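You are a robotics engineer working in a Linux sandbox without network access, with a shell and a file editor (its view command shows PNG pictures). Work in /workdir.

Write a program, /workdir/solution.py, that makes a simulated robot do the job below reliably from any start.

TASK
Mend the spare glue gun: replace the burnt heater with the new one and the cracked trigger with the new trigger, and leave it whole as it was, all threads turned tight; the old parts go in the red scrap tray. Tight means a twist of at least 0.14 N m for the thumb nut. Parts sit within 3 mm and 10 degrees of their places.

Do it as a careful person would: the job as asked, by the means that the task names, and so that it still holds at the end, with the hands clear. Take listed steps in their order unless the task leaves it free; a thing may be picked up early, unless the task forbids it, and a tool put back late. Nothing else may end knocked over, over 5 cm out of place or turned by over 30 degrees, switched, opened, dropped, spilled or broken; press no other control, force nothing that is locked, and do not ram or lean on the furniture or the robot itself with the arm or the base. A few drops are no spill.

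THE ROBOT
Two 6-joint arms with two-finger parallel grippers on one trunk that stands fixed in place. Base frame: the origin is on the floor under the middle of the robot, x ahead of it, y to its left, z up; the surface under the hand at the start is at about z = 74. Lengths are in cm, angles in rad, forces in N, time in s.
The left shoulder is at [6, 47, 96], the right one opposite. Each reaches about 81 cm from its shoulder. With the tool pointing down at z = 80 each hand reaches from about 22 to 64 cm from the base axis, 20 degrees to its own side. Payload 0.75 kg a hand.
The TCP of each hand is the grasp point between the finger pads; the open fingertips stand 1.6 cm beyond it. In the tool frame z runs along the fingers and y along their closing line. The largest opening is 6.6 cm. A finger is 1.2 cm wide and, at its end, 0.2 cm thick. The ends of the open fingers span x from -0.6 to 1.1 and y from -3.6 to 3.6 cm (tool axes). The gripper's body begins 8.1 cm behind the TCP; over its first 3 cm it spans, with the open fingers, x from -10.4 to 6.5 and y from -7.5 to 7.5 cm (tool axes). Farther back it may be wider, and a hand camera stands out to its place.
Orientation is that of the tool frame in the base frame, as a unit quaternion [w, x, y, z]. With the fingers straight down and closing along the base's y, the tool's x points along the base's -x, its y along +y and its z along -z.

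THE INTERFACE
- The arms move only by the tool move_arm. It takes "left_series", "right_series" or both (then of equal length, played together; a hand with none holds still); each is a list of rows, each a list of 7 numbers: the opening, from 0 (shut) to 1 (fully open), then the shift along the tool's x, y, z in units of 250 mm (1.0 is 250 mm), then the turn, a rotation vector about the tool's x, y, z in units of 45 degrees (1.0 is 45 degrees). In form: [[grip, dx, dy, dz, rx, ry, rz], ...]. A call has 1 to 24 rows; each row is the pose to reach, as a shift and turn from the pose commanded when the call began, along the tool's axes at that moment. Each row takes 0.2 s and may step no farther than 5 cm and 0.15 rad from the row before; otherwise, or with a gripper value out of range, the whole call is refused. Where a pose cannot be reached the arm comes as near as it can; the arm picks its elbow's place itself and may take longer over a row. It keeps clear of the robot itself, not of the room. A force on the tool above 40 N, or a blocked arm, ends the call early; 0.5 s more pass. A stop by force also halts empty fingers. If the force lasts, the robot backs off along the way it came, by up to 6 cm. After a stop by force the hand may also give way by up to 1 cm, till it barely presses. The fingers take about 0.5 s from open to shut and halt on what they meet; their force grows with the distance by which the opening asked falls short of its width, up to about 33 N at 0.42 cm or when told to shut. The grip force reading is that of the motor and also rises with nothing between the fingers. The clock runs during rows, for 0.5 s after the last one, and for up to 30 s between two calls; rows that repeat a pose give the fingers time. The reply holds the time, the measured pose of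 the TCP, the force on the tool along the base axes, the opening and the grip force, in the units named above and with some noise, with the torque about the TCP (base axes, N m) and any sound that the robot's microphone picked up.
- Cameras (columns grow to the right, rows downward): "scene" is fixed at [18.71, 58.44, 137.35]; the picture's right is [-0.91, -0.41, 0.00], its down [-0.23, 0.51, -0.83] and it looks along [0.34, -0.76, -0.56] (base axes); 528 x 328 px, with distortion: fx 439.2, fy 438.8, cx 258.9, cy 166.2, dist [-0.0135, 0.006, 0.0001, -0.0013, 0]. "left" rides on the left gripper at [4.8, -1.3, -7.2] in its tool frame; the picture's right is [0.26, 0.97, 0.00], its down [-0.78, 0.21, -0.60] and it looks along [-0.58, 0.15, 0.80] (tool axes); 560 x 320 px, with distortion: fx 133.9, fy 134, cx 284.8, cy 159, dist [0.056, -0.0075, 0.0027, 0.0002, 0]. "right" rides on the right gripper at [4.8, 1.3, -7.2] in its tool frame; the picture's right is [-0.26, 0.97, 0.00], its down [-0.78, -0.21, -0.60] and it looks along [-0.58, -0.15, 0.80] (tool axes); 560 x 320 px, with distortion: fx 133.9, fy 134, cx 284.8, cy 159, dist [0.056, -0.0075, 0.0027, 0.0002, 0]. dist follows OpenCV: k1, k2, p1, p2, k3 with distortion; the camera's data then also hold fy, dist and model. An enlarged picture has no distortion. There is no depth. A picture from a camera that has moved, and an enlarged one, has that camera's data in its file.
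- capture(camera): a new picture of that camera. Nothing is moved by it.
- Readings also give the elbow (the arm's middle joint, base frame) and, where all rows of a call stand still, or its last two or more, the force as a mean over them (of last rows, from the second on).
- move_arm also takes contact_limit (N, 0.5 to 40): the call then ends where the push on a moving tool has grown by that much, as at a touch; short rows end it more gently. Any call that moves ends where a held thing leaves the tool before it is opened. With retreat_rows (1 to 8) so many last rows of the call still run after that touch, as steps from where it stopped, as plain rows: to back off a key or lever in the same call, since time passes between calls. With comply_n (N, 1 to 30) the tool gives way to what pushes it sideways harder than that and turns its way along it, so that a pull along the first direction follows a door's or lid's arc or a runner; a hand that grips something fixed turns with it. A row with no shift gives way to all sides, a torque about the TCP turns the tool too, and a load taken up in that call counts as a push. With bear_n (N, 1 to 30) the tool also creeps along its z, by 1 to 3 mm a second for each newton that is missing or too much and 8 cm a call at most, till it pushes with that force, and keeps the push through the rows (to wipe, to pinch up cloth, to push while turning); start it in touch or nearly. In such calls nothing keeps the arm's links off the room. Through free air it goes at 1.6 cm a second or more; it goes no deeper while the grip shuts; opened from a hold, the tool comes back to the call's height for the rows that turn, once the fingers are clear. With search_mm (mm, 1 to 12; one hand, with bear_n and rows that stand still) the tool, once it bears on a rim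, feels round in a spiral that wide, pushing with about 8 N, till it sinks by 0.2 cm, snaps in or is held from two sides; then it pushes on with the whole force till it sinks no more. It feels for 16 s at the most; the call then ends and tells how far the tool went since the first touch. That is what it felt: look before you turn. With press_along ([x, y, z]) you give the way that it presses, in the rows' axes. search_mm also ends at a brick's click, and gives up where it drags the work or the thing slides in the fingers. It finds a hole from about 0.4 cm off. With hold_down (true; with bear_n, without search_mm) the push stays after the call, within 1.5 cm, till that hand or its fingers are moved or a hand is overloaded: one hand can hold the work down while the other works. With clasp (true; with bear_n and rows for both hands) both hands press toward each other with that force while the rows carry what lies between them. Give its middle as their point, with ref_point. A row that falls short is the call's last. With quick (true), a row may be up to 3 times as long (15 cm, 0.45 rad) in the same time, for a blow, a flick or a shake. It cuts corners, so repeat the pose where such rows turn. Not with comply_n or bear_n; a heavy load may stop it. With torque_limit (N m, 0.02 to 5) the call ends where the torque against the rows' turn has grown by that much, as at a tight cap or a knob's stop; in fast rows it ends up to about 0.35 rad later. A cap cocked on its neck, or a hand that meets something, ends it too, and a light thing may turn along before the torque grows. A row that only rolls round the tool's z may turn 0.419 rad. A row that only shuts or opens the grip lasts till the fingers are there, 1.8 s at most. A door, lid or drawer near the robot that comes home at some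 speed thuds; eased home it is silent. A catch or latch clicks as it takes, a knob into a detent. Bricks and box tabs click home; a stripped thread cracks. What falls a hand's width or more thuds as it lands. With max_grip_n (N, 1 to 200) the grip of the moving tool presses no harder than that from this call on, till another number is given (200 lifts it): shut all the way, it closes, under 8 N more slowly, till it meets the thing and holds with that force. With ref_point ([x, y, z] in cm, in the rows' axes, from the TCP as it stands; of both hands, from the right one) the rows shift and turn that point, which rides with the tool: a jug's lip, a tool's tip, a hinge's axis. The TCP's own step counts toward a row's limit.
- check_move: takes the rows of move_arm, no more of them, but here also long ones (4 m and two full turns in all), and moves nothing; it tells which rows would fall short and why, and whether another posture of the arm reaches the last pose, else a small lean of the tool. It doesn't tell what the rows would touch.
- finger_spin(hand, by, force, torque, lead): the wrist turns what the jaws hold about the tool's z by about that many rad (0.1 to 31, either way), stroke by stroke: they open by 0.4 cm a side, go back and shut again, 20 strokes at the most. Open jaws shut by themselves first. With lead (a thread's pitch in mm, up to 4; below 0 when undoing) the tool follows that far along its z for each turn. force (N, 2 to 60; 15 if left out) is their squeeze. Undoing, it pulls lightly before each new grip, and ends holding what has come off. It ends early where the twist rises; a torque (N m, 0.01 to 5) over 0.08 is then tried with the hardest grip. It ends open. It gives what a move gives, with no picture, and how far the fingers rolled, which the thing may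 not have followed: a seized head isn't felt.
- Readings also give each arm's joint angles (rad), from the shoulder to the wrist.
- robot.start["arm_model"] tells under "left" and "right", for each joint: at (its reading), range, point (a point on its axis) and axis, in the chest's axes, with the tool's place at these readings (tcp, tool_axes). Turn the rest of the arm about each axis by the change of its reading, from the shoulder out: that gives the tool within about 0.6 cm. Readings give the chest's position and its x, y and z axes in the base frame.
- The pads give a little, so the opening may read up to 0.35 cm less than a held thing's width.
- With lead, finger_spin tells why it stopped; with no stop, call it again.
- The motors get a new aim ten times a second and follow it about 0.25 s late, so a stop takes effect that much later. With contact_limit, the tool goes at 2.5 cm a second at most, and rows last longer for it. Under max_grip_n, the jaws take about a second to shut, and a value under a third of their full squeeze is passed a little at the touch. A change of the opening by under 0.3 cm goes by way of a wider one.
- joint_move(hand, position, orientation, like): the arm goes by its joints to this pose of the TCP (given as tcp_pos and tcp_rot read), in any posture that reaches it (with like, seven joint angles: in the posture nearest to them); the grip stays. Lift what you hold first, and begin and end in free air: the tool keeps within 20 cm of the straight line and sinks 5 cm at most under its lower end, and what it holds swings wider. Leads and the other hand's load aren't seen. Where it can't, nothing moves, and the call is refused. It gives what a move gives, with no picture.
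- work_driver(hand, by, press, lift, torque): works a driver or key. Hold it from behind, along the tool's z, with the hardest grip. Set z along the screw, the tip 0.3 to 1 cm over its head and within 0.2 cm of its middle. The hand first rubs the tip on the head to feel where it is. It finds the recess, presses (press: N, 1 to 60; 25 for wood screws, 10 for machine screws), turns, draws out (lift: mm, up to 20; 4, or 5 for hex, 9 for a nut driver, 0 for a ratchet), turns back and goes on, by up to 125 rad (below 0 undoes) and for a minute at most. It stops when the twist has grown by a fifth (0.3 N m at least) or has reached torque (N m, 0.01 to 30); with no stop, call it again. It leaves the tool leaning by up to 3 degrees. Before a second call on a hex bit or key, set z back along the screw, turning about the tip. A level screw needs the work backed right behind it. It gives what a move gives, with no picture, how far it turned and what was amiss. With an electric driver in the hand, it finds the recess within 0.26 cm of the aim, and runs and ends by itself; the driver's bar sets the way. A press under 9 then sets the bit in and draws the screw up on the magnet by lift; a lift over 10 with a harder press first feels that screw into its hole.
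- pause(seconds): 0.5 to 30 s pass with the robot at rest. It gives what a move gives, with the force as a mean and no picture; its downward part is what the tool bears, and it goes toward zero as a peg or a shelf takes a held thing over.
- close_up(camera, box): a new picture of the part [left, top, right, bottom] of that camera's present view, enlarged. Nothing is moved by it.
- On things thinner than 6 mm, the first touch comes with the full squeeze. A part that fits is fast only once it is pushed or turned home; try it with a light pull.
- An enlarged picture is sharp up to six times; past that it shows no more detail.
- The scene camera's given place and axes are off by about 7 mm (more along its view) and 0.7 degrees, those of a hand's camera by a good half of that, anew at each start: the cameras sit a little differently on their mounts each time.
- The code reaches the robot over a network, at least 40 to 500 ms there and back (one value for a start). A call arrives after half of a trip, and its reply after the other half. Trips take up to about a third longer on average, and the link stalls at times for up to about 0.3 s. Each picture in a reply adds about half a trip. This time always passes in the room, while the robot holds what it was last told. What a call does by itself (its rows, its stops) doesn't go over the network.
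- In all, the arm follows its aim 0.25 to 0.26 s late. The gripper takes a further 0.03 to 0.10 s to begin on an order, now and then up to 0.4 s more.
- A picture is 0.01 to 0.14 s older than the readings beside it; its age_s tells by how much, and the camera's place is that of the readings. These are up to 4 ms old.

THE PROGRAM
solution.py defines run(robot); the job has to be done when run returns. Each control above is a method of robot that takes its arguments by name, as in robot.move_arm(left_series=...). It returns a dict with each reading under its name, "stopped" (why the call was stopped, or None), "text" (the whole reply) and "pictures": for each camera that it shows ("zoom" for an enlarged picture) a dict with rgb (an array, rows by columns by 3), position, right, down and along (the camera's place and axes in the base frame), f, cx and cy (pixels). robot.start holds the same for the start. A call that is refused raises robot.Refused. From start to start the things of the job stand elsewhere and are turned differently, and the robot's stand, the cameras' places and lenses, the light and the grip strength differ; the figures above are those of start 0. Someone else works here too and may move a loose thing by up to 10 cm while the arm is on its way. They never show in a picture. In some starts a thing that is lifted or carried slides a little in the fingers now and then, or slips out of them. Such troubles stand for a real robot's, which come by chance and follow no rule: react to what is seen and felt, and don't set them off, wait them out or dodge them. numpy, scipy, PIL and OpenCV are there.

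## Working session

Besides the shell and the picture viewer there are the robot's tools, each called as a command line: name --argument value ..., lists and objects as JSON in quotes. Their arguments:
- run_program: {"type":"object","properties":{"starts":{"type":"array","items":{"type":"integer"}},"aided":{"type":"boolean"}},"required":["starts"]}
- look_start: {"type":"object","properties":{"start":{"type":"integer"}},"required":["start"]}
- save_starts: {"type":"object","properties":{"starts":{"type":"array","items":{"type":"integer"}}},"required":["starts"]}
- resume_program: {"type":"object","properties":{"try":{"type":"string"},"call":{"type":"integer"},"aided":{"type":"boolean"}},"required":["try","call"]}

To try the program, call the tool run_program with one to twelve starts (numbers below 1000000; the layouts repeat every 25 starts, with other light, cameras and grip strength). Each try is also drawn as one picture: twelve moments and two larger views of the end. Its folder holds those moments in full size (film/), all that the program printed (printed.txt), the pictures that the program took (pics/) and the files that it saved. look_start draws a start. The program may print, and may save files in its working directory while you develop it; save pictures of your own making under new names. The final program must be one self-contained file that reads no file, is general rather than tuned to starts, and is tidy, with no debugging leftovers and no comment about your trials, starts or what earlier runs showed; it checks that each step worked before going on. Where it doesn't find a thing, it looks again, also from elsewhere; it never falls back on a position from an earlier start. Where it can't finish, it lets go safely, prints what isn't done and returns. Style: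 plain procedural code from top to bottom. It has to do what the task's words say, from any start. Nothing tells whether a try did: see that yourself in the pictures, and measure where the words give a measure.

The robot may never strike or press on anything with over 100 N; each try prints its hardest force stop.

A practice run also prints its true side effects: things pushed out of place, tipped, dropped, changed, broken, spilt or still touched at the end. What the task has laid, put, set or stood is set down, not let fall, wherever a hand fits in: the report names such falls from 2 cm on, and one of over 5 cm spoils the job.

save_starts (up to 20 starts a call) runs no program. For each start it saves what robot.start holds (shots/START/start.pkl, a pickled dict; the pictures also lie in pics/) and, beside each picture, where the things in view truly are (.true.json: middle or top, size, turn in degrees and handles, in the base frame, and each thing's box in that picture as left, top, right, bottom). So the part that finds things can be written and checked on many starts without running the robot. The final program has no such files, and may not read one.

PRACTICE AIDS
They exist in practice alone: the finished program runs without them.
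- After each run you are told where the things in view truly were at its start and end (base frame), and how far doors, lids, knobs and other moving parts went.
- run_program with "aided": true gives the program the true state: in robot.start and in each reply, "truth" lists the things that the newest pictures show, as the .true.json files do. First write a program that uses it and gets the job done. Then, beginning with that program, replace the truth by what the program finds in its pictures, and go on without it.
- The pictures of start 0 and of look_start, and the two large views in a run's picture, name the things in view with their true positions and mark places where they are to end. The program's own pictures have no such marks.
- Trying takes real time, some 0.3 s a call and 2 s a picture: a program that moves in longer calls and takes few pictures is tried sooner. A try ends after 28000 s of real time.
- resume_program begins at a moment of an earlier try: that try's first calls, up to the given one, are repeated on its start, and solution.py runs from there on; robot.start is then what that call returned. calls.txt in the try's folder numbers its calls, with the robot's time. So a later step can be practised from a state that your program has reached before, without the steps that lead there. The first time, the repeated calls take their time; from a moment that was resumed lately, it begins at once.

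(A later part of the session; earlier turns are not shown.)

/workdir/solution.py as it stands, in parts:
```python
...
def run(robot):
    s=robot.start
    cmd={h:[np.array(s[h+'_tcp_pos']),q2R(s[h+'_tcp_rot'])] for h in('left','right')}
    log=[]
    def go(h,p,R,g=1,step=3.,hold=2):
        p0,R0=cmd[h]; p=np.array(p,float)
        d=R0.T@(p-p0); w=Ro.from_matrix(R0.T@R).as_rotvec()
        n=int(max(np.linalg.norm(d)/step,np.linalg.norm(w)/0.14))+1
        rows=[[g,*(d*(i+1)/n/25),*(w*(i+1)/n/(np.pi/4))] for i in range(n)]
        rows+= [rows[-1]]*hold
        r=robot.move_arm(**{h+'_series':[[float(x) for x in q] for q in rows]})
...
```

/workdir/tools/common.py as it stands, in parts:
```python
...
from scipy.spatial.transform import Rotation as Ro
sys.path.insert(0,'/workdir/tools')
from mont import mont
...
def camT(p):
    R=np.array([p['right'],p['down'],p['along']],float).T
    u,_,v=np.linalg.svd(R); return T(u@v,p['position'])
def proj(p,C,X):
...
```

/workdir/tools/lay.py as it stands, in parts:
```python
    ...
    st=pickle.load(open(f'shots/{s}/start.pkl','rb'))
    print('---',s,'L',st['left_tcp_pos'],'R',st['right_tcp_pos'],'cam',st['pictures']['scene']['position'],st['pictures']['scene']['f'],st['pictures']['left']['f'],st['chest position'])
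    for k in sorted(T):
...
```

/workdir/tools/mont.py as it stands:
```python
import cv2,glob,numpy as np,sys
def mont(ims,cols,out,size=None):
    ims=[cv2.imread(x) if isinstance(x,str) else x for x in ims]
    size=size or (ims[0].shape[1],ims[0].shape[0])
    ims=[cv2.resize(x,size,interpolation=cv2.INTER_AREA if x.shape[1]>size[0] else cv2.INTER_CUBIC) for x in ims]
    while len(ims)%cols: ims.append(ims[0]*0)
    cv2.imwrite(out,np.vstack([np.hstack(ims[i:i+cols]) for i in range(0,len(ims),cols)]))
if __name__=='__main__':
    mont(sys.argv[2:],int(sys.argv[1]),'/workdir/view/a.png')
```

View /workdir/view/a.png

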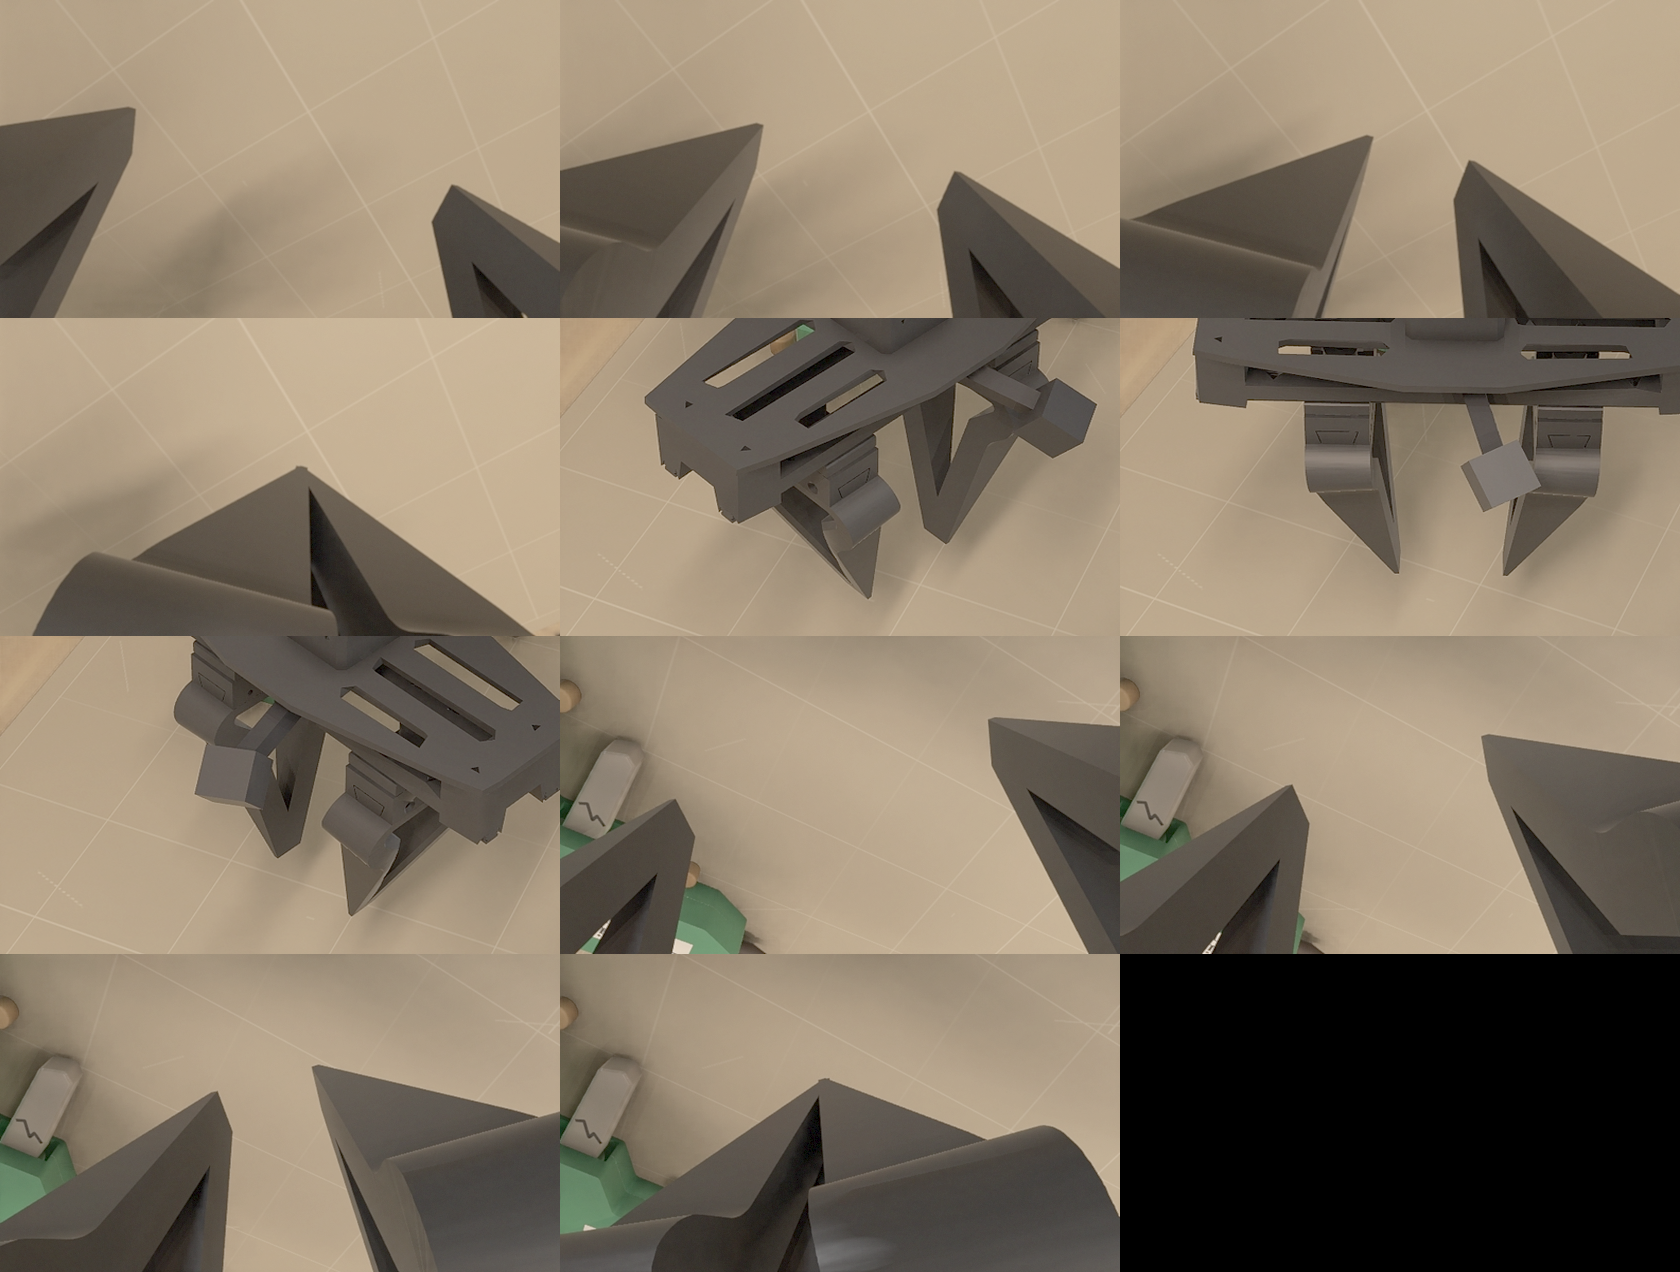

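```bash
mkdir -p /workdir/src; cd /workdir; cat > src/a_geom.py <<'E'
import cv2
import numpy as np
from scipy.spatial.transform import Rotation

# ---------------------------------------------------------------- poses (4 x 4 matrices, cm)

inv = np.linalg.inv
norm = np.linalg.norm


def pose(p=(0, 0, 0), R=np.eye(3)):
    M = np.eye(4)
    M[:3, :3], M[:3, 3] = R, p
    return M


def rot(v):
    return Rotation.from_rotvec(v).as_matrix()


def rotvec(R):
    return Rotation.from_matrix(R[:3, :3]).as_rotvec()


def flat(x=0.0, y=0.0, z=0.0, yaw=0.0):
    """A level pose; yaw is in degrees."""
    return pose((x, y, z), rot([0, 0, np.radians(yaw)]))


def yaw_of(M):
    return np.degrees(np.arctan2(M[1, 0] - M[0, 1], M[0, 0] + M[1, 1]))


def tilt_of(M):
    return np.degrees(np.arccos(np.clip(M[2, 2], -1, 1)))


def wrap(degrees):
    return (degrees + 180) % 360 - 180


def apply(M, points):
    return np.asarray(points, float) @ M[:3, :3].T + M[:3, 3]


def unit(v):
    return v / np.maximum(norm(v, axis=-1, keepdims=True), 1e-12)


def about(point, R):
    """The turn R about a point."""
    point = np.asarray(point, float)
    return pose(point - R @ point, R)


# ---------------------------------------------------------------- shapes made of edges and faces

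def ring(r, x=0.0, y=0.0, n=24):
    a = np.arange(n) * 2 * np.pi / n
    return np.c_[x + r * np.cos(a), y + r * np.sin(a)]


def rect(x0, x1, y0, y1):
    return np.array([[x0, y0], [x1, y0], [x1, y1], [x0, y1]], float)


def level(outline, z):
    return np.c_[np.asarray(outline, float), np.full(len(outline), float(z))]


def cross2(a, b):
    return a[..., 0] * b[..., 1] - a[..., 1] * b[..., 0]


def inset(outline, d):
    """An anticlockwise outline, moved inward by d."""
    p = np.asarray(outline, float)
    n = unit(np.roll(p, -1, 0) - p)[:, ::-1] * [-1, 1]
    m = np.roll(n, 1, 0)
    return p + d * (n + m) / (1 + (n * m).sum(1, keepdims=True))


def triangles_of(outline):
    """Index triples that tile an anticlockwise outline."""
    left, out = list(range(len(outline))), []
    while len(left) > 3:
        for k in range(len(left)):
            ear = [left[k - 1], left[k], left[(k + 1) % len(left)]]
            t, rest = outline[ear], outline[[i for i in left if i not in ear]]
            inside = np.all([cross2(t[(j + 1) % 3] - t[j], rest - t[j]) > 1e-9 for j in range(3)], 0)
            if cross2(t[1] - t[0], t[2] - t[1]) >= 0 and not inside.any():
                break
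        out.append(ear)
        left.pop(k)
    return out + [left]


def loft(*levels, skip=()):
    """A solid through anticlockwise outlines, lowest first. The outlines in skip give no edges.

    An edge row holds both ends, the normals of its two faces and whether it is sharp;
    an edge that is not sharp shows only where it lies on the silhouette."""
    P = np.array(levels, float)
    Q = np.roll(P, -1, 1)
    n = P.shape[1]
    side = unit(np.cross(Q[1:] - P[:-1], P[1:] - Q[:-1]))
    faces = np.concatenate([np.tile([0, 0, -1.0], (1, n, 1)), side, np.tile([0, 0, 1.0], (1, n, 1))])
    keep = [k for k in range(len(P)) if k not in skip]
    rims = np.concatenate([P, Q, faces[:-1], faces[1:]], 2)[keep].reshape(-1, 12)
    ribs = np.concatenate([P[:-1], P[1:], np.roll(side, 1, 1), side], 2).reshape(-1, 12)
    edges = np.vstack([rims, ribs])
    edges = np.c_[edges, (edges[:, 6:9] * edges[:, 9:12]).sum(1) < 0.8]
    tris = [np.stack([P[:-1], Q[:-1], Q[1:]], 2).reshape(-1, 3, 3), np.stack([P[:-1], Q[1:], P[1:]], 2).reshape(-1, 3, 3),
            P[-1][triangles_of(P[-1, :, :2])], P[0][triangles_of(P[0, :, :2])][:, ::-1]]
    return {"edges": edges, "tris": np.vstack(tris)}


def prism(outline, z0, z1, skip=()):
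    return loft(level(outline, z0), level(outline, z1), skip=skip)


def lathe(profile, x=0.0, y=0.0, n=24, skip=()):
    return loft(*[level(ring(r, x, y, n), z) for r, z in profile], skip=skip)


def mark(outline, z):
    """A closed line on a level face."""
    P = level(outline, z)
    return {"edges": np.c_[P, np.roll(P, -1, 0), np.tile([0, 0, 1, 0, 0, 1, 1], (len(P), 1))], "tris": np.zeros((0, 3, 3))}


def moved(shape, M):
    e, R = shape["edges"], M[:3, :3]
    edges = np.c_[apply(M, e[:, :3]), apply(M, e[:, 3:6]), e[:, 6:9] @ R.T, e[:, 9:12] @ R.T, e[:, 12]]
    tris = apply(M, shape["tris"])
    return {"edges": edges, "tris": tris if np.linalg.det(R) > 0 else tris[:, ::-1]}


def join(*shapes):
    return {key: np.vstack([s[key] for s in shapes]) for key in ("edges", "tris")}


def bulk(shape):
    """A shape that only hides others."""
    return {"edges": shape["edges"][:0], "tris": shape["tris"]}


E
cat > src/b_fit.py <<'E'
# ---------------------------------------------------------------- fitting shapes to pictures

def pixels(pic, points):
    """Where points, given in the camera's axes, lie in a picture."""
    depth = np.maximum(points[..., 2], 0.05)
    x, y = points[..., 0] / depth, points[..., 1] / depth
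    if "dist" in pic:
        k1, k2, p1, p2, k3 = pic["dist"]
        r = np.minimum(x * x + y * y, 6.0)
        s = 1 + k1 * r + k2 * r * r + k3 * r ** 3
        x, y = x * s + 2 * p1 * x * y + p2 * (r + 2 * x * x), y * s + p1 * (r + 2 * y * y) + 2 * p2 * x * y
    return np.stack([pic["f"] * x + pic["cx"], pic.get("fy", pic["f"]) * y + pic["cy"]], -1)


def in_picture(pic, uv, margin=3):
    h, w = pic["rgb"].shape[:2]
    return (uv[..., 0] > margin) & (uv[..., 0] < w - 1 - margin) & (uv[..., 1] > margin) & (uv[..., 1] < h - 1 - margin)


def sample(image, uv):
    uv = uv.astype(np.float32)
    return cv2.remap(image, uv[..., 0], uv[..., 1], cv2.INTER_LINEAR, borderMode=cv2.BORDER_REPLICATE)


def tones(pic):
    """The picture as lightness, red against green, and yellow against blue."""
    if "tones" not in pic:
        rgb = cv2.GaussianBlur(pic["rgb"].astype(np.float32), (0, 0), 0.7)
        r, g, b = np.moveaxis(np.sqrt(rgb / 255 + 0.02), 2, 0)
        pic["tones"] = np.dstack([(r + g + b) / 3, 1.5 * (r - g), 0.5 * (r + g) - b])
    return pic["tones"]


def hidden(points, tris, slack=0.04):
    """Which points (camera's axes) lie behind one of the triangles."""
    a, b, c = tris[:, 0], tris[:, 1], tris[:, 2]
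    normal = unit(np.cross(b - a, c - a))
    offset = (normal * a).sum(1)
    front = offset < -1e-6
    a, b, c, normal, offset = a[front], b[front], c[front], normal[front], offset[front]
    rays = points.astype(np.float32)
    covered = rays @ normal.T.astype(np.float32) < (offset - slack).astype(np.float32)
    for p, q in ((a, b), (b, c), (c, a)):
        covered &= rays @ unit(np.cross(q, p)).T.astype(np.float32) >= 0
    return covered.any(1)


def edge_samples(pic, shape, M, blockers=(), spacing=5.0):
    """The visible edge points of a shape at pose M (camera's axes), as edge numbers and shares of their lengths."""
    e = moved(shape, M)["edges"]
    middle = (e[:, :3] + e[:, 3:6]) / 2
    f1, f2 = -(e[:, 6:9] * unit(middle)).sum(1), -(e[:, 9:12] * unit(middle)).sum(1)
    shows = np.where(e[:, 12] > 0, np.maximum(f1, f2) > 0.02, f1 * f2 < 0) & (np.minimum(e[:, 2], e[:, 5]) > 0.5)
    length = np.minimum(norm(pixels(pic, e[:, :3]) - pixels(pic, e[:, 3:6]), axis=1), 1500) * shows
    count = np.diff(np.r_[0, np.round(np.cumsum(length) / spacing)]).astype(int)
    index = np.repeat(np.arange(len(e)), count)
    share = (np.arange(len(index)) - np.repeat(np.cumsum(count) - count, count) + 0.5) / count[index]
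    points = e[index, :3] + share[:, None] * (e[index, 3:6] - e[index, :3])
    seen = in_picture(pic, pixels(pic, points))
    index, share, points = index[seen], share[seen], points[seen]
    outward = unit(e[index, 6:9] + e[index, 9:12])
    seen = ~hidden(points + 0.015 * outward, np.vstack([apply(M, shape["tris"]), *blockers]))
    return index[seen], share[seen]


def edge_points(shape, index, share):
    e = shape["edges"][index]
    return e[:, :3] + share[:, None] * (e[:, 3:6] - e[:, :3]), unit(e[:, 3:6] - e[:, :3])


def edge_normals(pic, M, points, along):
    uv = pixels(pic, apply(M, points))
    tangent = unit(pixels(pic, apply(M, points + 0.01 * along)) - uv)
    return uv, tangent[:, ::-1] * [-1, 1]


def edge_strength(pic, uv, normal, reach):
    """How sharply the picture changes across each edge point, at half-pixel steps to either side."""
    steps = np.arange(-2 * reach - 4, 2 * reach + 5) / 2
    line = uv[:, None] + steps[None, :, None] * normal[:, None]
    tangent = normal[:, None, ::-1] * [1, -1]
    profile = sum(sample(tones(pic), line + k * tangent) for k in (-2, -1, 0, 1, 2)) / 5
    slope = profile[:, 4:] - profile[:, :-4]
    return norm(slope, axis=2) * in_picture(pic, line[:, 2:-2], 1), steps[2:-2]


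def edge_peaks(pic, uv, normal, reach, most=4):
    """The places and weights of the strongest picture edges across each edge point."""
    strength, steps = edge_strength(pic, uv, normal, reach)
    before, here, after = strength[:, :-2], strength[:, 1:-1], strength[:, 2:]
    peak = np.where((here > before) & (here >= after) & (before > 0) & (after > 0), here, 0)
    place = steps[1:-1] + 0.25 * (before - after) / np.minimum(before - 2 * here + after, -1e-9)
    best = np.argsort(-peak, 1)[:, :most]
    peak, place = np.take_along_axis(peak, best, 1), np.take_along_axis(place, best, 1)
    weight = np.clip((peak - 0.008) / 0.04, 0, 1)
    return np.where(weight > 0, place, 99.0), weight


def nearest_peak(place, weight, shift, width):
    """For edge points that have shifted: the miss to the likeliest peak, and its robust weight."""
    miss = place - shift[:, None]
    vote = weight * np.exp(-0.5 * (miss / width) ** 2)
    best = vote.argmax(1)
    rows = np.arange(len(best))
    return miss[rows, best], vote[rows, best]


E
cat > tools/ba.py <<'E'
"""development: bundle adjustment of shape parameters"""
import sys,pickle,glob,json
sys.path.insert(0,'/workdir/tools')
exec(open('/workdir/src/a_geom.py').read()); exec(open('/workdir/src/b_fit.py').read())
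from mont import mont
def q2R(q): return Rotation.from_quat([q[1],q[2],q[3],q[0]]).as_matrix()
def camT(p):
    R=np.array([p['right'],p['down'],p['along']],float).T
    u,_,v=np.linalg.svd(R); return pose(p['position'],u@v)
def toolT(r,h): return pose(r[h+'_tcp_pos'],q2R(r[h+'_tcp_rot']))
def dT(x): return pose(x[:3],rot(x[3:6]))
def draw(pic,items,scale=2,blockers=(),gamma=.7,crop=None,spacing=4):
    im=(255*(pic['rgb'][:,:,::-1]/255.)**gamma).astype('u1')
    im=cv2.resize(im,None,fx=scale,fy=scale,interpolation=cv2.INTER_CUBIC)
    cols=[(255,0,255),(255,255,0),(0,255,255),(0,0,255),(255,128,0),(255,255,255)]
    for k,(sh,M) in enumerate(items):
        bl=list(blockers)+[apply(m,s['tris']) for j,(s,m) in enumerate(items) if j!=k]
        if not len(sh['edges']): continue
        i,s=edge_samples(pic,sh,M,bl,spacing)
        uv=pixels(pic,apply(M,edge_points(sh,i,s)[0]))
        for u,v in (uv+.5)*scale-.5: cv2.circle(im,(int(round(u*16)),int(round(v*16))),12,cols[k%6],-1,cv2.LINE_AA,4)
    if crop: im=im[int(crop[1]*scale):int(crop[3]*scale),int(crop[0]*scale):int(crop[2]*scale)]
    return im
def adjust(build,par,free,views,poses,schedule=((14,5),(8,3),(5,1.5),(3,1),(3,.8)),prior=None,psig=.15,verbose=True,spacing=5):
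    """build(par)->dict of shapes; views: list of (pic,[(shape name, fn(poses)->M, [pose keys])]); poses: dict key->4x4 (right perturbed)
    prior: dict key->(M0,sigmas)"""
    idx=[(k,j) for k in free for j in range(np.size(par[k]))]
    par={k:np.array(v,float) for k,v in par.items()}; par0={k:v.copy() for k,v in par.items()}
    keys=list(poses); n=len(idx)+6*len(keys); prior=prior or {}
    for reach,width in schedule:
        S=build(par); obs=[]
        dS=[]
        for k,j in idx:
            q={a:b.copy() for a,b in par.items()}; q[k].reshape(-1)[j]+=1e-4; dS.append(build(q))
        for pic,items in views:
            Ms=[fn(poses) for _,fn,_ in items]
            for a,(name,fn,pk) in enumerate(items):
                sh=S[name] if isinstance(name,str) else name
                if not len(sh['edges']) or pk is None: continue
                bl=[apply(Ms[b],(S[it[0]] if isinstance(it[0],str) else it[0])['tris']) for b,it in enumerate(items) if b!=a]
                i,s=edge_samples(pic,sh,Ms[a],bl,spacing)
                if len(i)<3: continue
                P,al=edge_points(sh,i,s); uv,nr=edge_normals(pic,Ms[a],P,al)
                pl,w=edge_peaks(pic,uv,nr,reach)
                J=np.zeros((len(i),n))
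                if isinstance(name,str):
                  for c,d in enumerate(dS):
                    Pd=edge_points(d[name],i,s)[0]
                    if np.any(Pd!=P): J[:,c]=((pixels(pic,apply(Ms[a],Pd))-uv)*nr).sum(1)/1e-4
                for key in pk:
                    for j in range(6):
                        q=dict(poses); q[key]=poses[key]@dT(np.eye(6)[j]*1e-5)
                        J[:,len(idx)+6*keys.index(key)+j]=((pixels(pic,apply(fn(q),P))-uv)*nr).sum(1)/1e-5
                obs.append((J,pl,w))
        J=np.vstack([o[0] for o in obs]); pl=np.vstack([o[1] for o in obs]); w=np.vstack([o[2] for o in obs])
        x=np.zeros(n); H0=np.zeros(n); x0=np.zeros(n)
        for c,(k,j) in enumerate(idx): H0[c]=1/psig**2; x0[c]=par0[k].reshape(-1)[j]-par[k].reshape(-1)[j]
        for c,key in enumerate(keys):
            sl=slice(len(idx)+6*c,len(idx)+6*c+6)
            if key in prior:
                M0,sg=prior[key]; D=inv(poses[key])@M0; x0[sl]=np.r_[D[:3,3],rotvec(D)]; H0[sl]=1/np.array(sg)**2
            else: H0[sl]=[1,1,1,100,100,100]
        for it in range(8):
            m,v=nearest_peak(pl,w,J@x,width*(1.6 if it<3 else 1))
            W=v/width**2/2; H=J.T@(J*W[:,None])+np.diag(H0)
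            x+=np.linalg.solve(H,J.T@(W*m)+H0*(x0-x))
        for c,(k,j) in enumerate(idx): par[k].reshape(-1)[j]+=x[c]
        for c,key in enumerate(keys): poses[key]=poses[key]@dT(x[len(idx)+6*c:][:6])
        if verbose: print('reach',reach,'n',len(m),'vote %.2f'%v.mean(),'rms %.2f'%np.sqrt((v*m*m).sum()/v.sum()))
    sd=np.sqrt(np.diag(inv(H))); sds={}
    for c,(k,j) in enumerate(idx): sds.setdefault(k,[]).append(sd[c])
    if verbose:
        for k in free: print(f"  {k}={np.round(par[k],3).tolist()}, #sd {np.max(sds[k]):.3f}")
    return par,poses
def ortho(p,M,z,x0,x1,y0,y1,ppc=50,grid=True,gamma=.75):
    """M: frame in camera axes"""
    xs=x0+(np.arange(int((x1-x0)*ppc))+.5)/ppc; ys=y1-(np.arange(int((y1-y0)*ppc))+.5)/ppc
    X,Y=np.meshgrid(xs,ys); uv=pixels(p,apply(M,np.stack([X,Y,X*0+z],-1)))
    im=cv2.remap(np.ascontiguousarray(p['rgb'][:,:,::-1]),uv[...,0].astype('f4'),uv[...,1].astype('f4'),cv2.INTER_CUBIC)
    im=(255*(im/255.)**gamma).astype('u1')
    if grid:
        for x in range(int(np.ceil(x0)),int(np.floor(x1))+1):
            u=int((x-x0)*ppc); cv2.putText(im,str(x),(u-4,10),0,.35,(255,255,0),1)
            for y in range(int(np.ceil(y0)),int(np.floor(y1))+1): cv2.drawMarker(im,(u,int((y1-y)*ppc)),(255,255,0),0,5,1)
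        for y in range(int(np.ceil(y0)),int(np.floor(y1))+1): cv2.putText(im,str(y),(0,int((y1-y)*ppc)+3),0,.35,(255,255,0),1)
    return im
def back(p,M,uv,axis,val):
    """pixel onto the plane axis=val of frame M (in camera axes)"""
    C=inv(M); d=C[:3,:3]@[(uv[0]-p['cx'])/p['f'],(uv[1]-p['cy'])/p['f'],1]
    return C[:3,3]+d*(val-C[axis,3])/d[axis]
def tri(obs):
    A=np.zeros((3,3));b=np.zeros(3)
    for p,M,uv in obs:
        C=inv(M); d=unit(C[:3,:3]@[(uv[0]-p['cx'])/p['f'],(uv[1]-p['cy'])/p['f'],1]); Q=np.eye(3)-np.outer(d,d); A+=Q;b+=Q@C[:3,3]
    return np.linalg.solve(A,b)
np.set_printoptions(suppress=True,precision=3,linewidth=170)
E
cat > /tmp/t.py <<'E'
exec(open('/workdir/tools/ba.py').read())
L=pickle.load(open('/workdir/runs/006_start0/log.pkl','rb'))
def M(k,side):
    h,r,p=L[k]; return inv(camT(p))@toolT(r,h)@pose((0,side*r[h+'_opening']/2,0))
for k in (0,7): h,r,p=L[k]; print(inv(toolT(r,h))@camT(p))
print('A',tri([(L[0][2],M(0,-1),(135,109)),(L[3][2],M(3,-1),(302,149))]),tri([(L[0][2],M(0,1),(452,185)),(L[3][2],M(3,1),(302,149))]))
print('A',tri([(L[7][2],M(7,-1),(116,164)),(L[10][2],M(10,-1),(264,125))]),tri([(L[7][2],M(7,1),(429,83)),(L[10][2],M(10,1),(264,125))]))
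print('B',tri([(L[0][2],M(0,-1),(132,154)),(L[1][2],M(1,-1),(197,162))]),tri([(L[0][2],M(0,1),(432,221)),(L[2][2],M(2,1),(334,200))]))
print('B',tri([(L[7][2],M(7,-1),(135,200)),(L[9][2],M(9,-1),(232,178))]),tri([(L[7][2],M(7,1),(432,130)),(L[8][2],M(8,1),(369,144))]))
print('far',back(L[0][2],M(0,-1),(55,317),1,0),back(L[0][2],M(0,1),(451,317),1,0),back(L[7][2],M(7,1),(531,317),1,0),back(L[7][2],M(7,-1),(112,317),1,0))
print('apex',back(L[0][2],M(0,-1),(97,183),1,0),back(L[0][2],M(0,1),(472,262),1,0),back(L[7][2],M(7,1),(468,153),1,0),back(L[7][2],M(7,-1),(97,238),1,0))
print('bulge',tri([(L[2][2],M(2,-1),(198,268)),(L[3][2],M(3,-1),(335,293))]),tri([(L[9][2],M(9,1),(397,207)),(L[10][2],M(10,1),(252,233))]))
print('outer',tri([(L[2][2],M(2,-1),(15,220)),(L[3][2],M(3,-1),(133,242))]))
E
python3 /tmp/t.py
```

```text
[[ 0.256 -0.776 -0.577  4.815]
 [ 0.967  0.205  0.154 -1.353]
 [-0.001 -0.597  0.802 -7.184]
 [ 0.     0.     0.     1.   ]]
[[-0.256 -0.776 -0.576  4.811]
 [ 0.967 -0.206 -0.151  1.213]
 [-0.002 -0.596  0.803 -7.236]
 [ 0.     0.     0.     1.   ]]
A [0.552 0.286 1.803] [0.446 0.328 2.042]
A [ 0.738 -0.156  2.292] [ 0.798 -0.155  2.224]
B [-0.401  0.295  1.891] [-0.586  0.358  2.099]
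B [-0.251 -0.166  2.316] [-0.323 -0.124  2.491]
far [-1.661  0.    -1.585] [-0.698  0.    -0.847] [-0.941  0.    -2.344] [-0.672  0.    -0.935]
apex [-0.395  0.     0.5  ] [ 0.322  0.    -0.49 ] [0.228 0.    0.372] [ 0.458  0.    -0.045]
bulge [ 2.522 -0.301 -4.595] [ 2.875  0.53  -4.52 ]
outer [ 1.886 -1.883 -3.713]
```

```bash
cd /workdir; cat > /tmp/t.py <<'E'
exec(open('/workdir/tools/ba.py').read())
L=pickle.load(open('/workdir/runs/006_start0/log.pkl','rb'))
def build(q):
    w,t,y0=q['tip']; xa,xb,yi,yo,xo=q['base']
    f=loft(level([[xb,yi],[xa,yi],[xo,yo],[xb,yo]],-4.0),level([[-w,y0],[w,y0],[w,y0+t],[-w,y0+t]],1.6),skip=(0,))
    b=bulk(moved(lathe([(1.0,0.4),(1.0,3.0)],2.6,4.7,n=12),pose(R=rot([-np.pi/2,0,0]))))
    f=join(f,b)
    return {'f':f,'g':moved(f,np.diag([1,-1,1,1.]))}
par=dict(tip=[.6,.12,0],base=[2.0,-2.0,0.15,2.3,2.0])
poses={};views=[]
for h in('left','right'):
    k=0 if h=='left' else 7
    poses[h]=inv(camT(L[k][2]))@toolT(L[k][1],h)@pose((0,.3,.3) if k==0 else (.2,-.15,.65))
prior={h:(poses[h].copy(),[1,1,1,.005,.005,.005]) for h in poses}
for k in (0,1,2,7,8,9):
    h,r,p=L[k]; o=r[h+'_opening']/2
    views.append((p,[('f',lambda P,h=h,o=o:P[h]@pose((0,o,0)),[h]),('g',lambda P,h=h,o=o:P[h]@pose((0,-o,0)),[h])]))
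par,poses=adjust(build,par,['tip','base'],views,poses,prior=prior,psig=.5,schedule=((30,12),(20,8),(14,5),(8,3),(5,1.5),(3,1),(3,.8)))
S=build(par)
for h in poses: print(inv(poses[h]))
mont([draw(p,[(S[n],fn(poses)) for n,fn,_ in it],1) for p,it in views],3,'/workdir/view/a.png')
E
python3 /tmp/t.py
```

```text
reach 30 n 1218 vote 0.95 rms 1.93
reach 20 n 1273 vote 0.94 rms 1.34
reach 14 n 1283 vote 0.93 rms 0.59
reach 8 n 1290 vote 0.92 rms 0.45
reach 5 n 1288 vote 0.90 rms 0.35
reach 3 n 1289 vote 0.88 rms 0.31
reach 3 n 1290 vote 0.85 rms 0.29
  tip=[0.495, 0.176, 0.008], #sd 0.010
  base=[1.589, -2.5, 0.547, 2.512, 1.644], #sd 0.082
[[ 0.253 -0.781 -0.571  4.779]
 [ 0.967  0.202  0.152 -1.615]
 [-0.003 -0.591  0.806 -7.609]
 [ 0.     0.     0.     1.   ]]
[[-0.258 -0.774 -0.578  4.558]
 [ 0.966 -0.21  -0.151  1.384]
 [-0.004 -0.597  0.802 -7.979]
 [ 0.     0.     0.     1.   ]]
```

View /workdir/view/a.png

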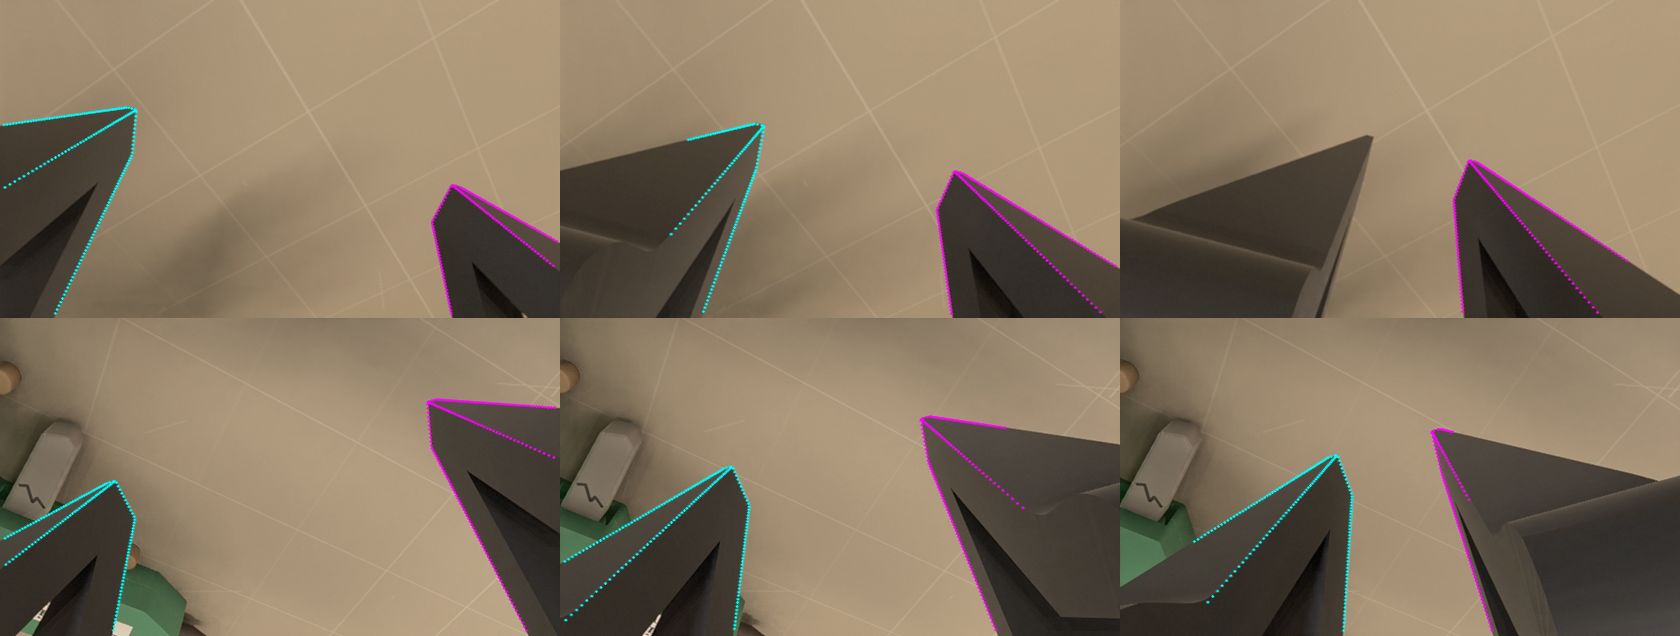

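```bash
cd /workdir; cat > tools/m_cover.py <<'E'
exec(open('/workdir/tools/ba.py').read())
L=pickle.load(open('/workdir/runs/005_start0/log.pkl','rb'))
L4=pickle.load(open('/workdir/runs/004_start0/log.pkl','rb'))
r=None
for h,z,c in L4:
    if 'zoom' in z['pictures']:
        if z['pictures']['zoom']['f']<300 and r['right_opening']>6: L.append((h,r,z['pictures']['zoom']))
    else: r=z
def finger():
    f=loft(level([[-2.5,.55],[1.59,.55],[1.64,2.51],[-2.5,2.51]],-4.0),level(rect(-.495,.495,0,.18),1.6),skip=(0,))
    return f
F=bulk(finger()); Fm=moved(F,np.diag([1,-1,1,1.]))
def build(q):
    o=q['out']; zt=q['zt']
    c=join(prism(o,1.45,zt,skip=(0,)),prism(o,0,1.45,skip=(1,)),mark(rect(*q['label']),zt+.01))
    R,zn,ch,rh=q['nut']
    nuts=join(*[join(lathe([(R,zt),(R,zn)],x,y,n=32,skip=(0,)),mark(ring(rh,x,y),zn)) for x,y in q['studs']])
    gx,gy,ga=q['grid']
    g=join(*[mark(rect(gx+5*i,gx+5*i+5,gy+5*j,gy+5*j+5),0) for i in range(-2,2) for j in range(-2,2) if (i+j)%2==0])
    return dict(cover=c,nuts=nuts)
out=np.array([(-8,3.55),(-6.2,2.45),(-2.1,2.4),(-1.1,.7),(1.75,.65),(3.25,-6.7),(4.05,-7.5),(7.0,-7.1),(7.5,-6.3),(5.8,2.2),(6.45,2.3),(6.95,3.1),(6.95,5.6),(6.1,6.4),(-6.1,6.5),(-8,5.4)])+[.25,.45]
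par=dict(out=out,zt=2.9,label=[-5.85+.25,-1.1+.25,3.6+.45,5.4+.45],nut=[1,4.1,.05,.25],studs=[[.75,6.15],[5.45,-4.45]],grid=[0,0,0])
G=flat(43.25,-.75,75.2,-90)
poses={};views=[];prior={}
S=build(par)
for k,(h,r,p) in enumerate(L):
    M=inv(camT(p))@G
    tool=inv(camT(p))@toolT(r,h)@pose((0,.3,.4) if h=='left' else (.25,-.15,.75))
    bl=[(F,lambda P,m=tool@pose((0,3.31,0)):m,None),(Fm,lambda P,m=tool@pose((0,-3.31,0)):m,None)]
    # coarse: shift search
    sh=join(S['cover'],S['nuts']); best=(-1,None)
    i,s=edge_samples(p,sh,M,[apply(fn(0),f['tris']) for f,fn,_ in bl],8); P,al=edge_points(sh,i,s)
    for yaw in (-4,-2,0,2,4):
      for dx in np.arange(-1.8,1.81,.2):
        for dy in np.arange(-1.8,1.81,.2):
            m=M@flat(dx,dy,0,yaw); uv,nr=edge_normals(p,m,P,al)
            sc=np.minimum(norm(sample(tones(p),(uv+3*nr)[None])-sample(tones(p),(uv-3*nr)[None]),axis=2),.15).mean()
            if sc>best[0]: best=(sc,m)
    poses[k]=best[1]; prior[k]=(best[1].copy(),[2,2,2,.1,.1,.1])
    views.append((p,[('cover',lambda P,k=k:P[k],[k]),('nuts',lambda P,k=k:P[k],[k])]+bl))
par,poses=adjust(build,par,[],views,poses,prior=prior,schedule=((10,4),(6,2)))
par,poses=adjust(build,par,['out','label','nut'],views,poses,prior=prior,schedule=((8,3),(5,1.5),(3,1),(3,.8),(3,.8)))
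pickle.dump((par,poses,L),open('/workdir/view/cover.pkl','wb'))
S=build(par)
mont([draw(p,[(S[n] if isinstance(n,str) else n,fn(poses)) for n,fn,_ in it],1) for p,it in [views[k] for k in (0,7,12,18,23,24,25,26,27)]],3,'/workdir/view/a.png')
for k,(h,r,p) in enumerate(L):
    Ct=G@inv(poses[k]); C=camT(p)
    print(k,h,'cam err',Ct[:3,3]-C[:3,3],np.degrees(rotvec(Ct@inv(C))).round(1),r[h+'_joint angles'])
E
time python3 tools/m_cover.py
```

```text
reach 10 n 6953 vote 0.95 rms 0.96
reach 6 n 6984 vote 0.90 rms 0.74
reach 8 n 6996 vote 0.97 rms 0.50
reach 5 n 6960 vote 0.95 rms 0.34
reach 3 n 6987 vote 0.92 rms 0.29
reach 3 n 7013 vote 0.90 rms 0.27
reach 3 n 7017 vote 0.90 rms 0.26
  out=[[-7.997, 4.106], [-6.027, 2.88], [-1.932, 2.848], [-0.956, 1.153], [2.081, 1.126], [3.623, -6.47], [4.44, -7.171], [7.406, -6.781], [7.951, -5.863], [6.094, 2.774], [6.832, 2.828], [7.25, 3.553], [7.243, 6.276], [6.42, 7.068], [-5.937, 7.047], [-7.948, 5.86]], #sd 0.035
  label=[-5.801, -0.928, 4.042, 5.903], #sd 0.012
  nut=[0.999, 4.039, 0.05, 0.249], #sd 0.150
0 right cam err [-0.013 -0.03   0.509] [-0.5 -0.8  0.5] [0.834, 0.934, 0.0, 0.276, 0.003, 1.822, 0.836]
1 right cam err [-0.038 -0.003  0.538] [-0.5 -0.7  0.4] [0.846, 0.953, 0.0, 0.243, 0.003, 1.836, 0.527]
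2 right cam err [-0.001 -0.038  0.537] [-0.5 -0.7  0.5] [0.864, 0.956, 0.0, 0.236, 0.0, 1.84, 0.407]
3 right cam err [-0.034 -0.068  0.617] [-0.4 -0.7  0.6] [0.88, 0.956, 0.0, 0.257, 0.0, 1.822, 0.154]
4 right cam err [ 0.176 -0.107  0.679] [-0.4 -0.6  0.9] [0.922, 0.785, 0.0, 0.616, 0.127, 1.635, -0.581]
5 right cam err [ 0.221 -0.131  0.75 ] [-0.5 -0.6  1.2] [0.949, 0.583, 0.0, 0.981, 0.126, 1.464, -1.101]
6 right cam err [-0.168  0.008  0.551] [-0.7 -1.4  1.5] [0.932, 0.515, 0.0, 1.101, 0.129, 1.421, 0.176]
7 right cam err [0.129 0.092 0.592] [-1.  -0.8  1.3] [0.881, 0.51, 0.0, 1.183, 0.141, 1.346, 1.686]
8 right cam err [ 0.233 -0.017  0.627] [-0.7 -0.5  1.6] [0.885, 0.421, 0.0, 1.34, 0.141, 1.274, 3.061]
9 right cam err [ 0.288 -0.031  0.618] [-0.7 -0.5  1.6] [0.883, 0.421, 0.0, 1.34, 0.152, 1.274, 3.056]
10 right cam err [-0.312  0.131  0.525] [-1.1 -1.4  1.5] [0.922, 0.435, 0.0, 1.396, -0.033, 0.977, 1.606]
11 right cam err [0.006 0.108 0.464] [-0.9 -1.1  1.4] [0.871, 0.627, 0.0, 1.049, 0.202, 1.417, 1.475]
12 left cam err [-0.306 -1.022 -0.66 ] [ 4.1 -0.6  1.6] [0.855, 0.96, 0.0, 0.288, 0.005, 1.709, 0.857]
13 left cam err [-0.577 -0.619  0.072] [ 2.9 -1.9  1.7] [0.897, 0.979, 0.0, 0.246, -0.003, 1.728, 0.113]
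14 left cam err [-0.41  -0.247  0.303] [ 2.5 -2.3  1.2] [0.951, 0.867, 0.0, 0.51, -0.012, 1.599, -0.613]
15 left cam err [-0.02  -0.009  0.556] [ 2.1 -2.5  0.6] [1.002, 0.726, 0.0, 0.792, -0.019, 1.524, -1.353]
16 left cam err [ 0.431 -0.074  0.55 ] [ 2.  -2.4  0.5] [0.983, 0.71, 0.0, 0.813, 0.0, 1.653, -2.161]
17 left cam err [-0.204 -1.154  0.872] [ 4.2 -2.1  1.5] [0.892, 0.571, 0.0, 1.054, 0.0, 1.557, -0.679]
18 left cam err [-0.065 -0.799  0.342] [ 3.5 -1.6  0.4] [0.859, 0.744, 0.0, 0.773, 0.003, 1.641, 0.07]
19 left cam err [ 0.389 -1.091 -0.103] [ 3.2 -1.3  0.7] [0.82, 0.789, 0.0, 0.703, 0.002, 1.667, 1.602]
20 left cam err [ 0.643 -0.883 -0.044] [ 2.9 -1.5  0.5] [0.82, 0.654, 0.0, 0.977, 0.002, 1.545, 2.386]
21 left cam err [-0.26  -0.864  0.058] [ 2.9 -1.6  0. ] [0.864, 0.665, 0.0, 1.035, 0.003, 1.189, 0.867]
22 right cam err [-0.05   0.084  0.583] [-0.6 -0.9  1.4] [0.85, 0.745, 0.0, 0.89, -0.002, 1.511, 0.063]
23 right cam err [-0.245  0.075  0.564] [-0.8 -1.1  1.6] [0.869, 0.789, 0.0, 1.014, 0.0, 1.197, 0.0]
24 right cam err [-0.38   0.221  0.45 ] [-1.  -1.6  1.7] [0.913, 0.744, 0.0, 1.147, -0.003, 1.133, 0.913]
25 right cam err [-0.232  0.101  0.544] [-0.6 -1.3  1.9] [0.892, 0.742, 0.0, 1.204, 0.0, 1.189, 0.028]
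26 right cam err [-0.145  0.077  0.651] [-0.9 -0.9  1.7] [0.873, 0.798, 0.0, 1.002, 0.002, 1.206, -0.874]
27 right cam err [-0.406  0.079  0.431] [-0.9 -1.4  1. ] [0.812, 1.124, 0.0, 0.443, -0.002, 1.405, -0.065]
real	0m16.771s
user	0m18.124s
sys	0m0.536s
```

View /workdir/view/a.png

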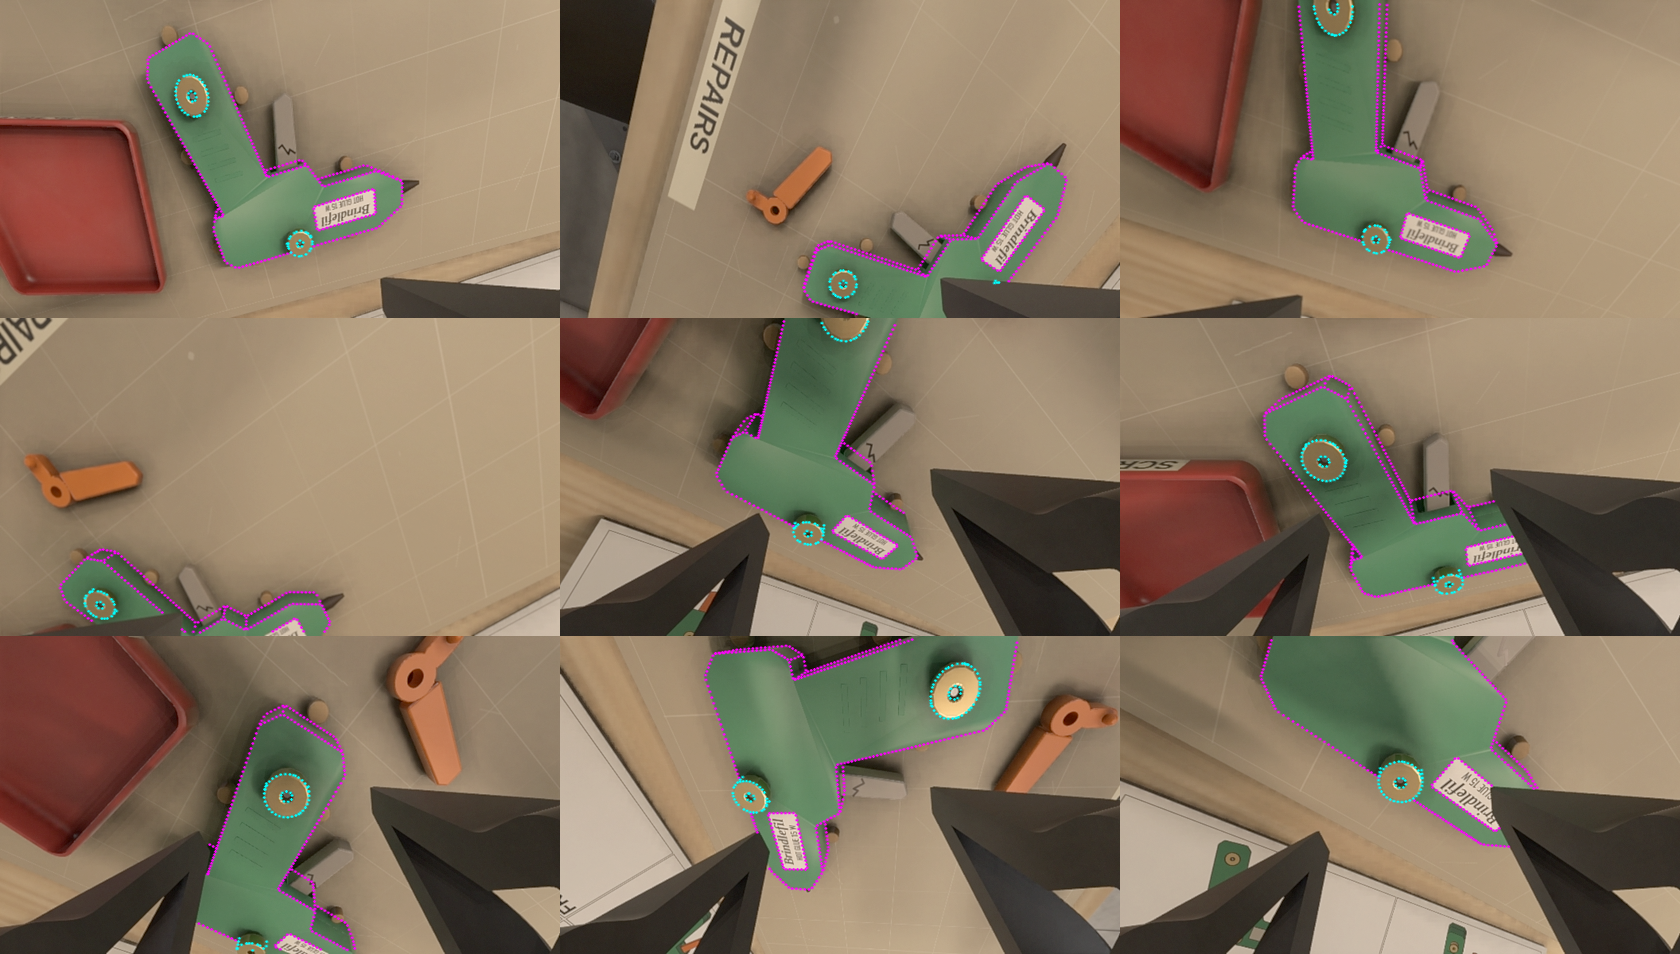

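```bash
cd /workdir; cat > tools/dev0.py <<'E'
exec(open('/workdir/tools/ba.py').read())
def down(yaw,lean=0,az=0):
    a=np.radians(az)
    return rot(np.radians(lean)*np.array([np.sin(a),-np.cos(a),0]))@rot([0,0,np.radians(yaw)])@np.diag([-1.,1,-1])
cmd={};log=[]
def init(robot):
    for h in('left','right'): cmd[h]=toolT(robot.start,h)
def go(robot,h,M,g=1,step=3.,hold=2,**kw):
    D=inv(cmd[h])@M; d=D[:3,3]; w=rotvec(D)
    n=int(max(norm(d)/step,norm(w)/0.14))+1
    rows=[[g,*(d*(i+1)/n/25),*(w*(i+1)/n/(np.pi/4))] for i in range(n)]
    rows+= [rows[-1]]*hold
    r=robot.move_arm(**{h+'_series':[[float(x) for x in q] for q in rows]},**kw)
    cmd[h]=M
    return r
E
cat > solution.py <<'E'
exec(open('/workdir/tools/dev0.py').read())
def run(robot):
    init(robot)
    go(robot,'left',pose([25,25,100],down(0)))
    h='right'; M0=pose([40,-4,86],down(50))
    def rep(r,tag):
        M=toolT(r,h); log.append((cmd[h],r))
        print(tag,'t',r['clock'],'cmd',(cmd[h]-M0)[:3,3].round(2),'got',(M-M0)[:3,3].round(2),np.degrees(rotvec(M@inv(M0))).round(1),'F',r[h+'_contact_force'],np.delete(r[h+'_joint angles'],2))
    rep(go(robot,h,M0),'go')
    for i in range(2): rep(robot.pause(seconds=1),'pause')
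    for ax in (2,0):
        for s in [.1,.2,.3,.4,.5,.4,.3,.2,.1,0,-.1,-.2,-.1,0]:
            rep(go(robot,h,pose(np.eye(3)[ax]*s)@M0,hold=0),'step')
        rep(robot.pause(seconds=1),'pause')
    for s in (3,0,-3,0):
        rep(go(robot,h,pose([0,0,s])@M0,hold=0),'big'); rep(robot.pause(seconds=.5),'pause');  rep(robot.pause(seconds=1),'pause')
    pickle.dump(log,open('log.pkl','wb'))
E
```

```text
(no output)
```

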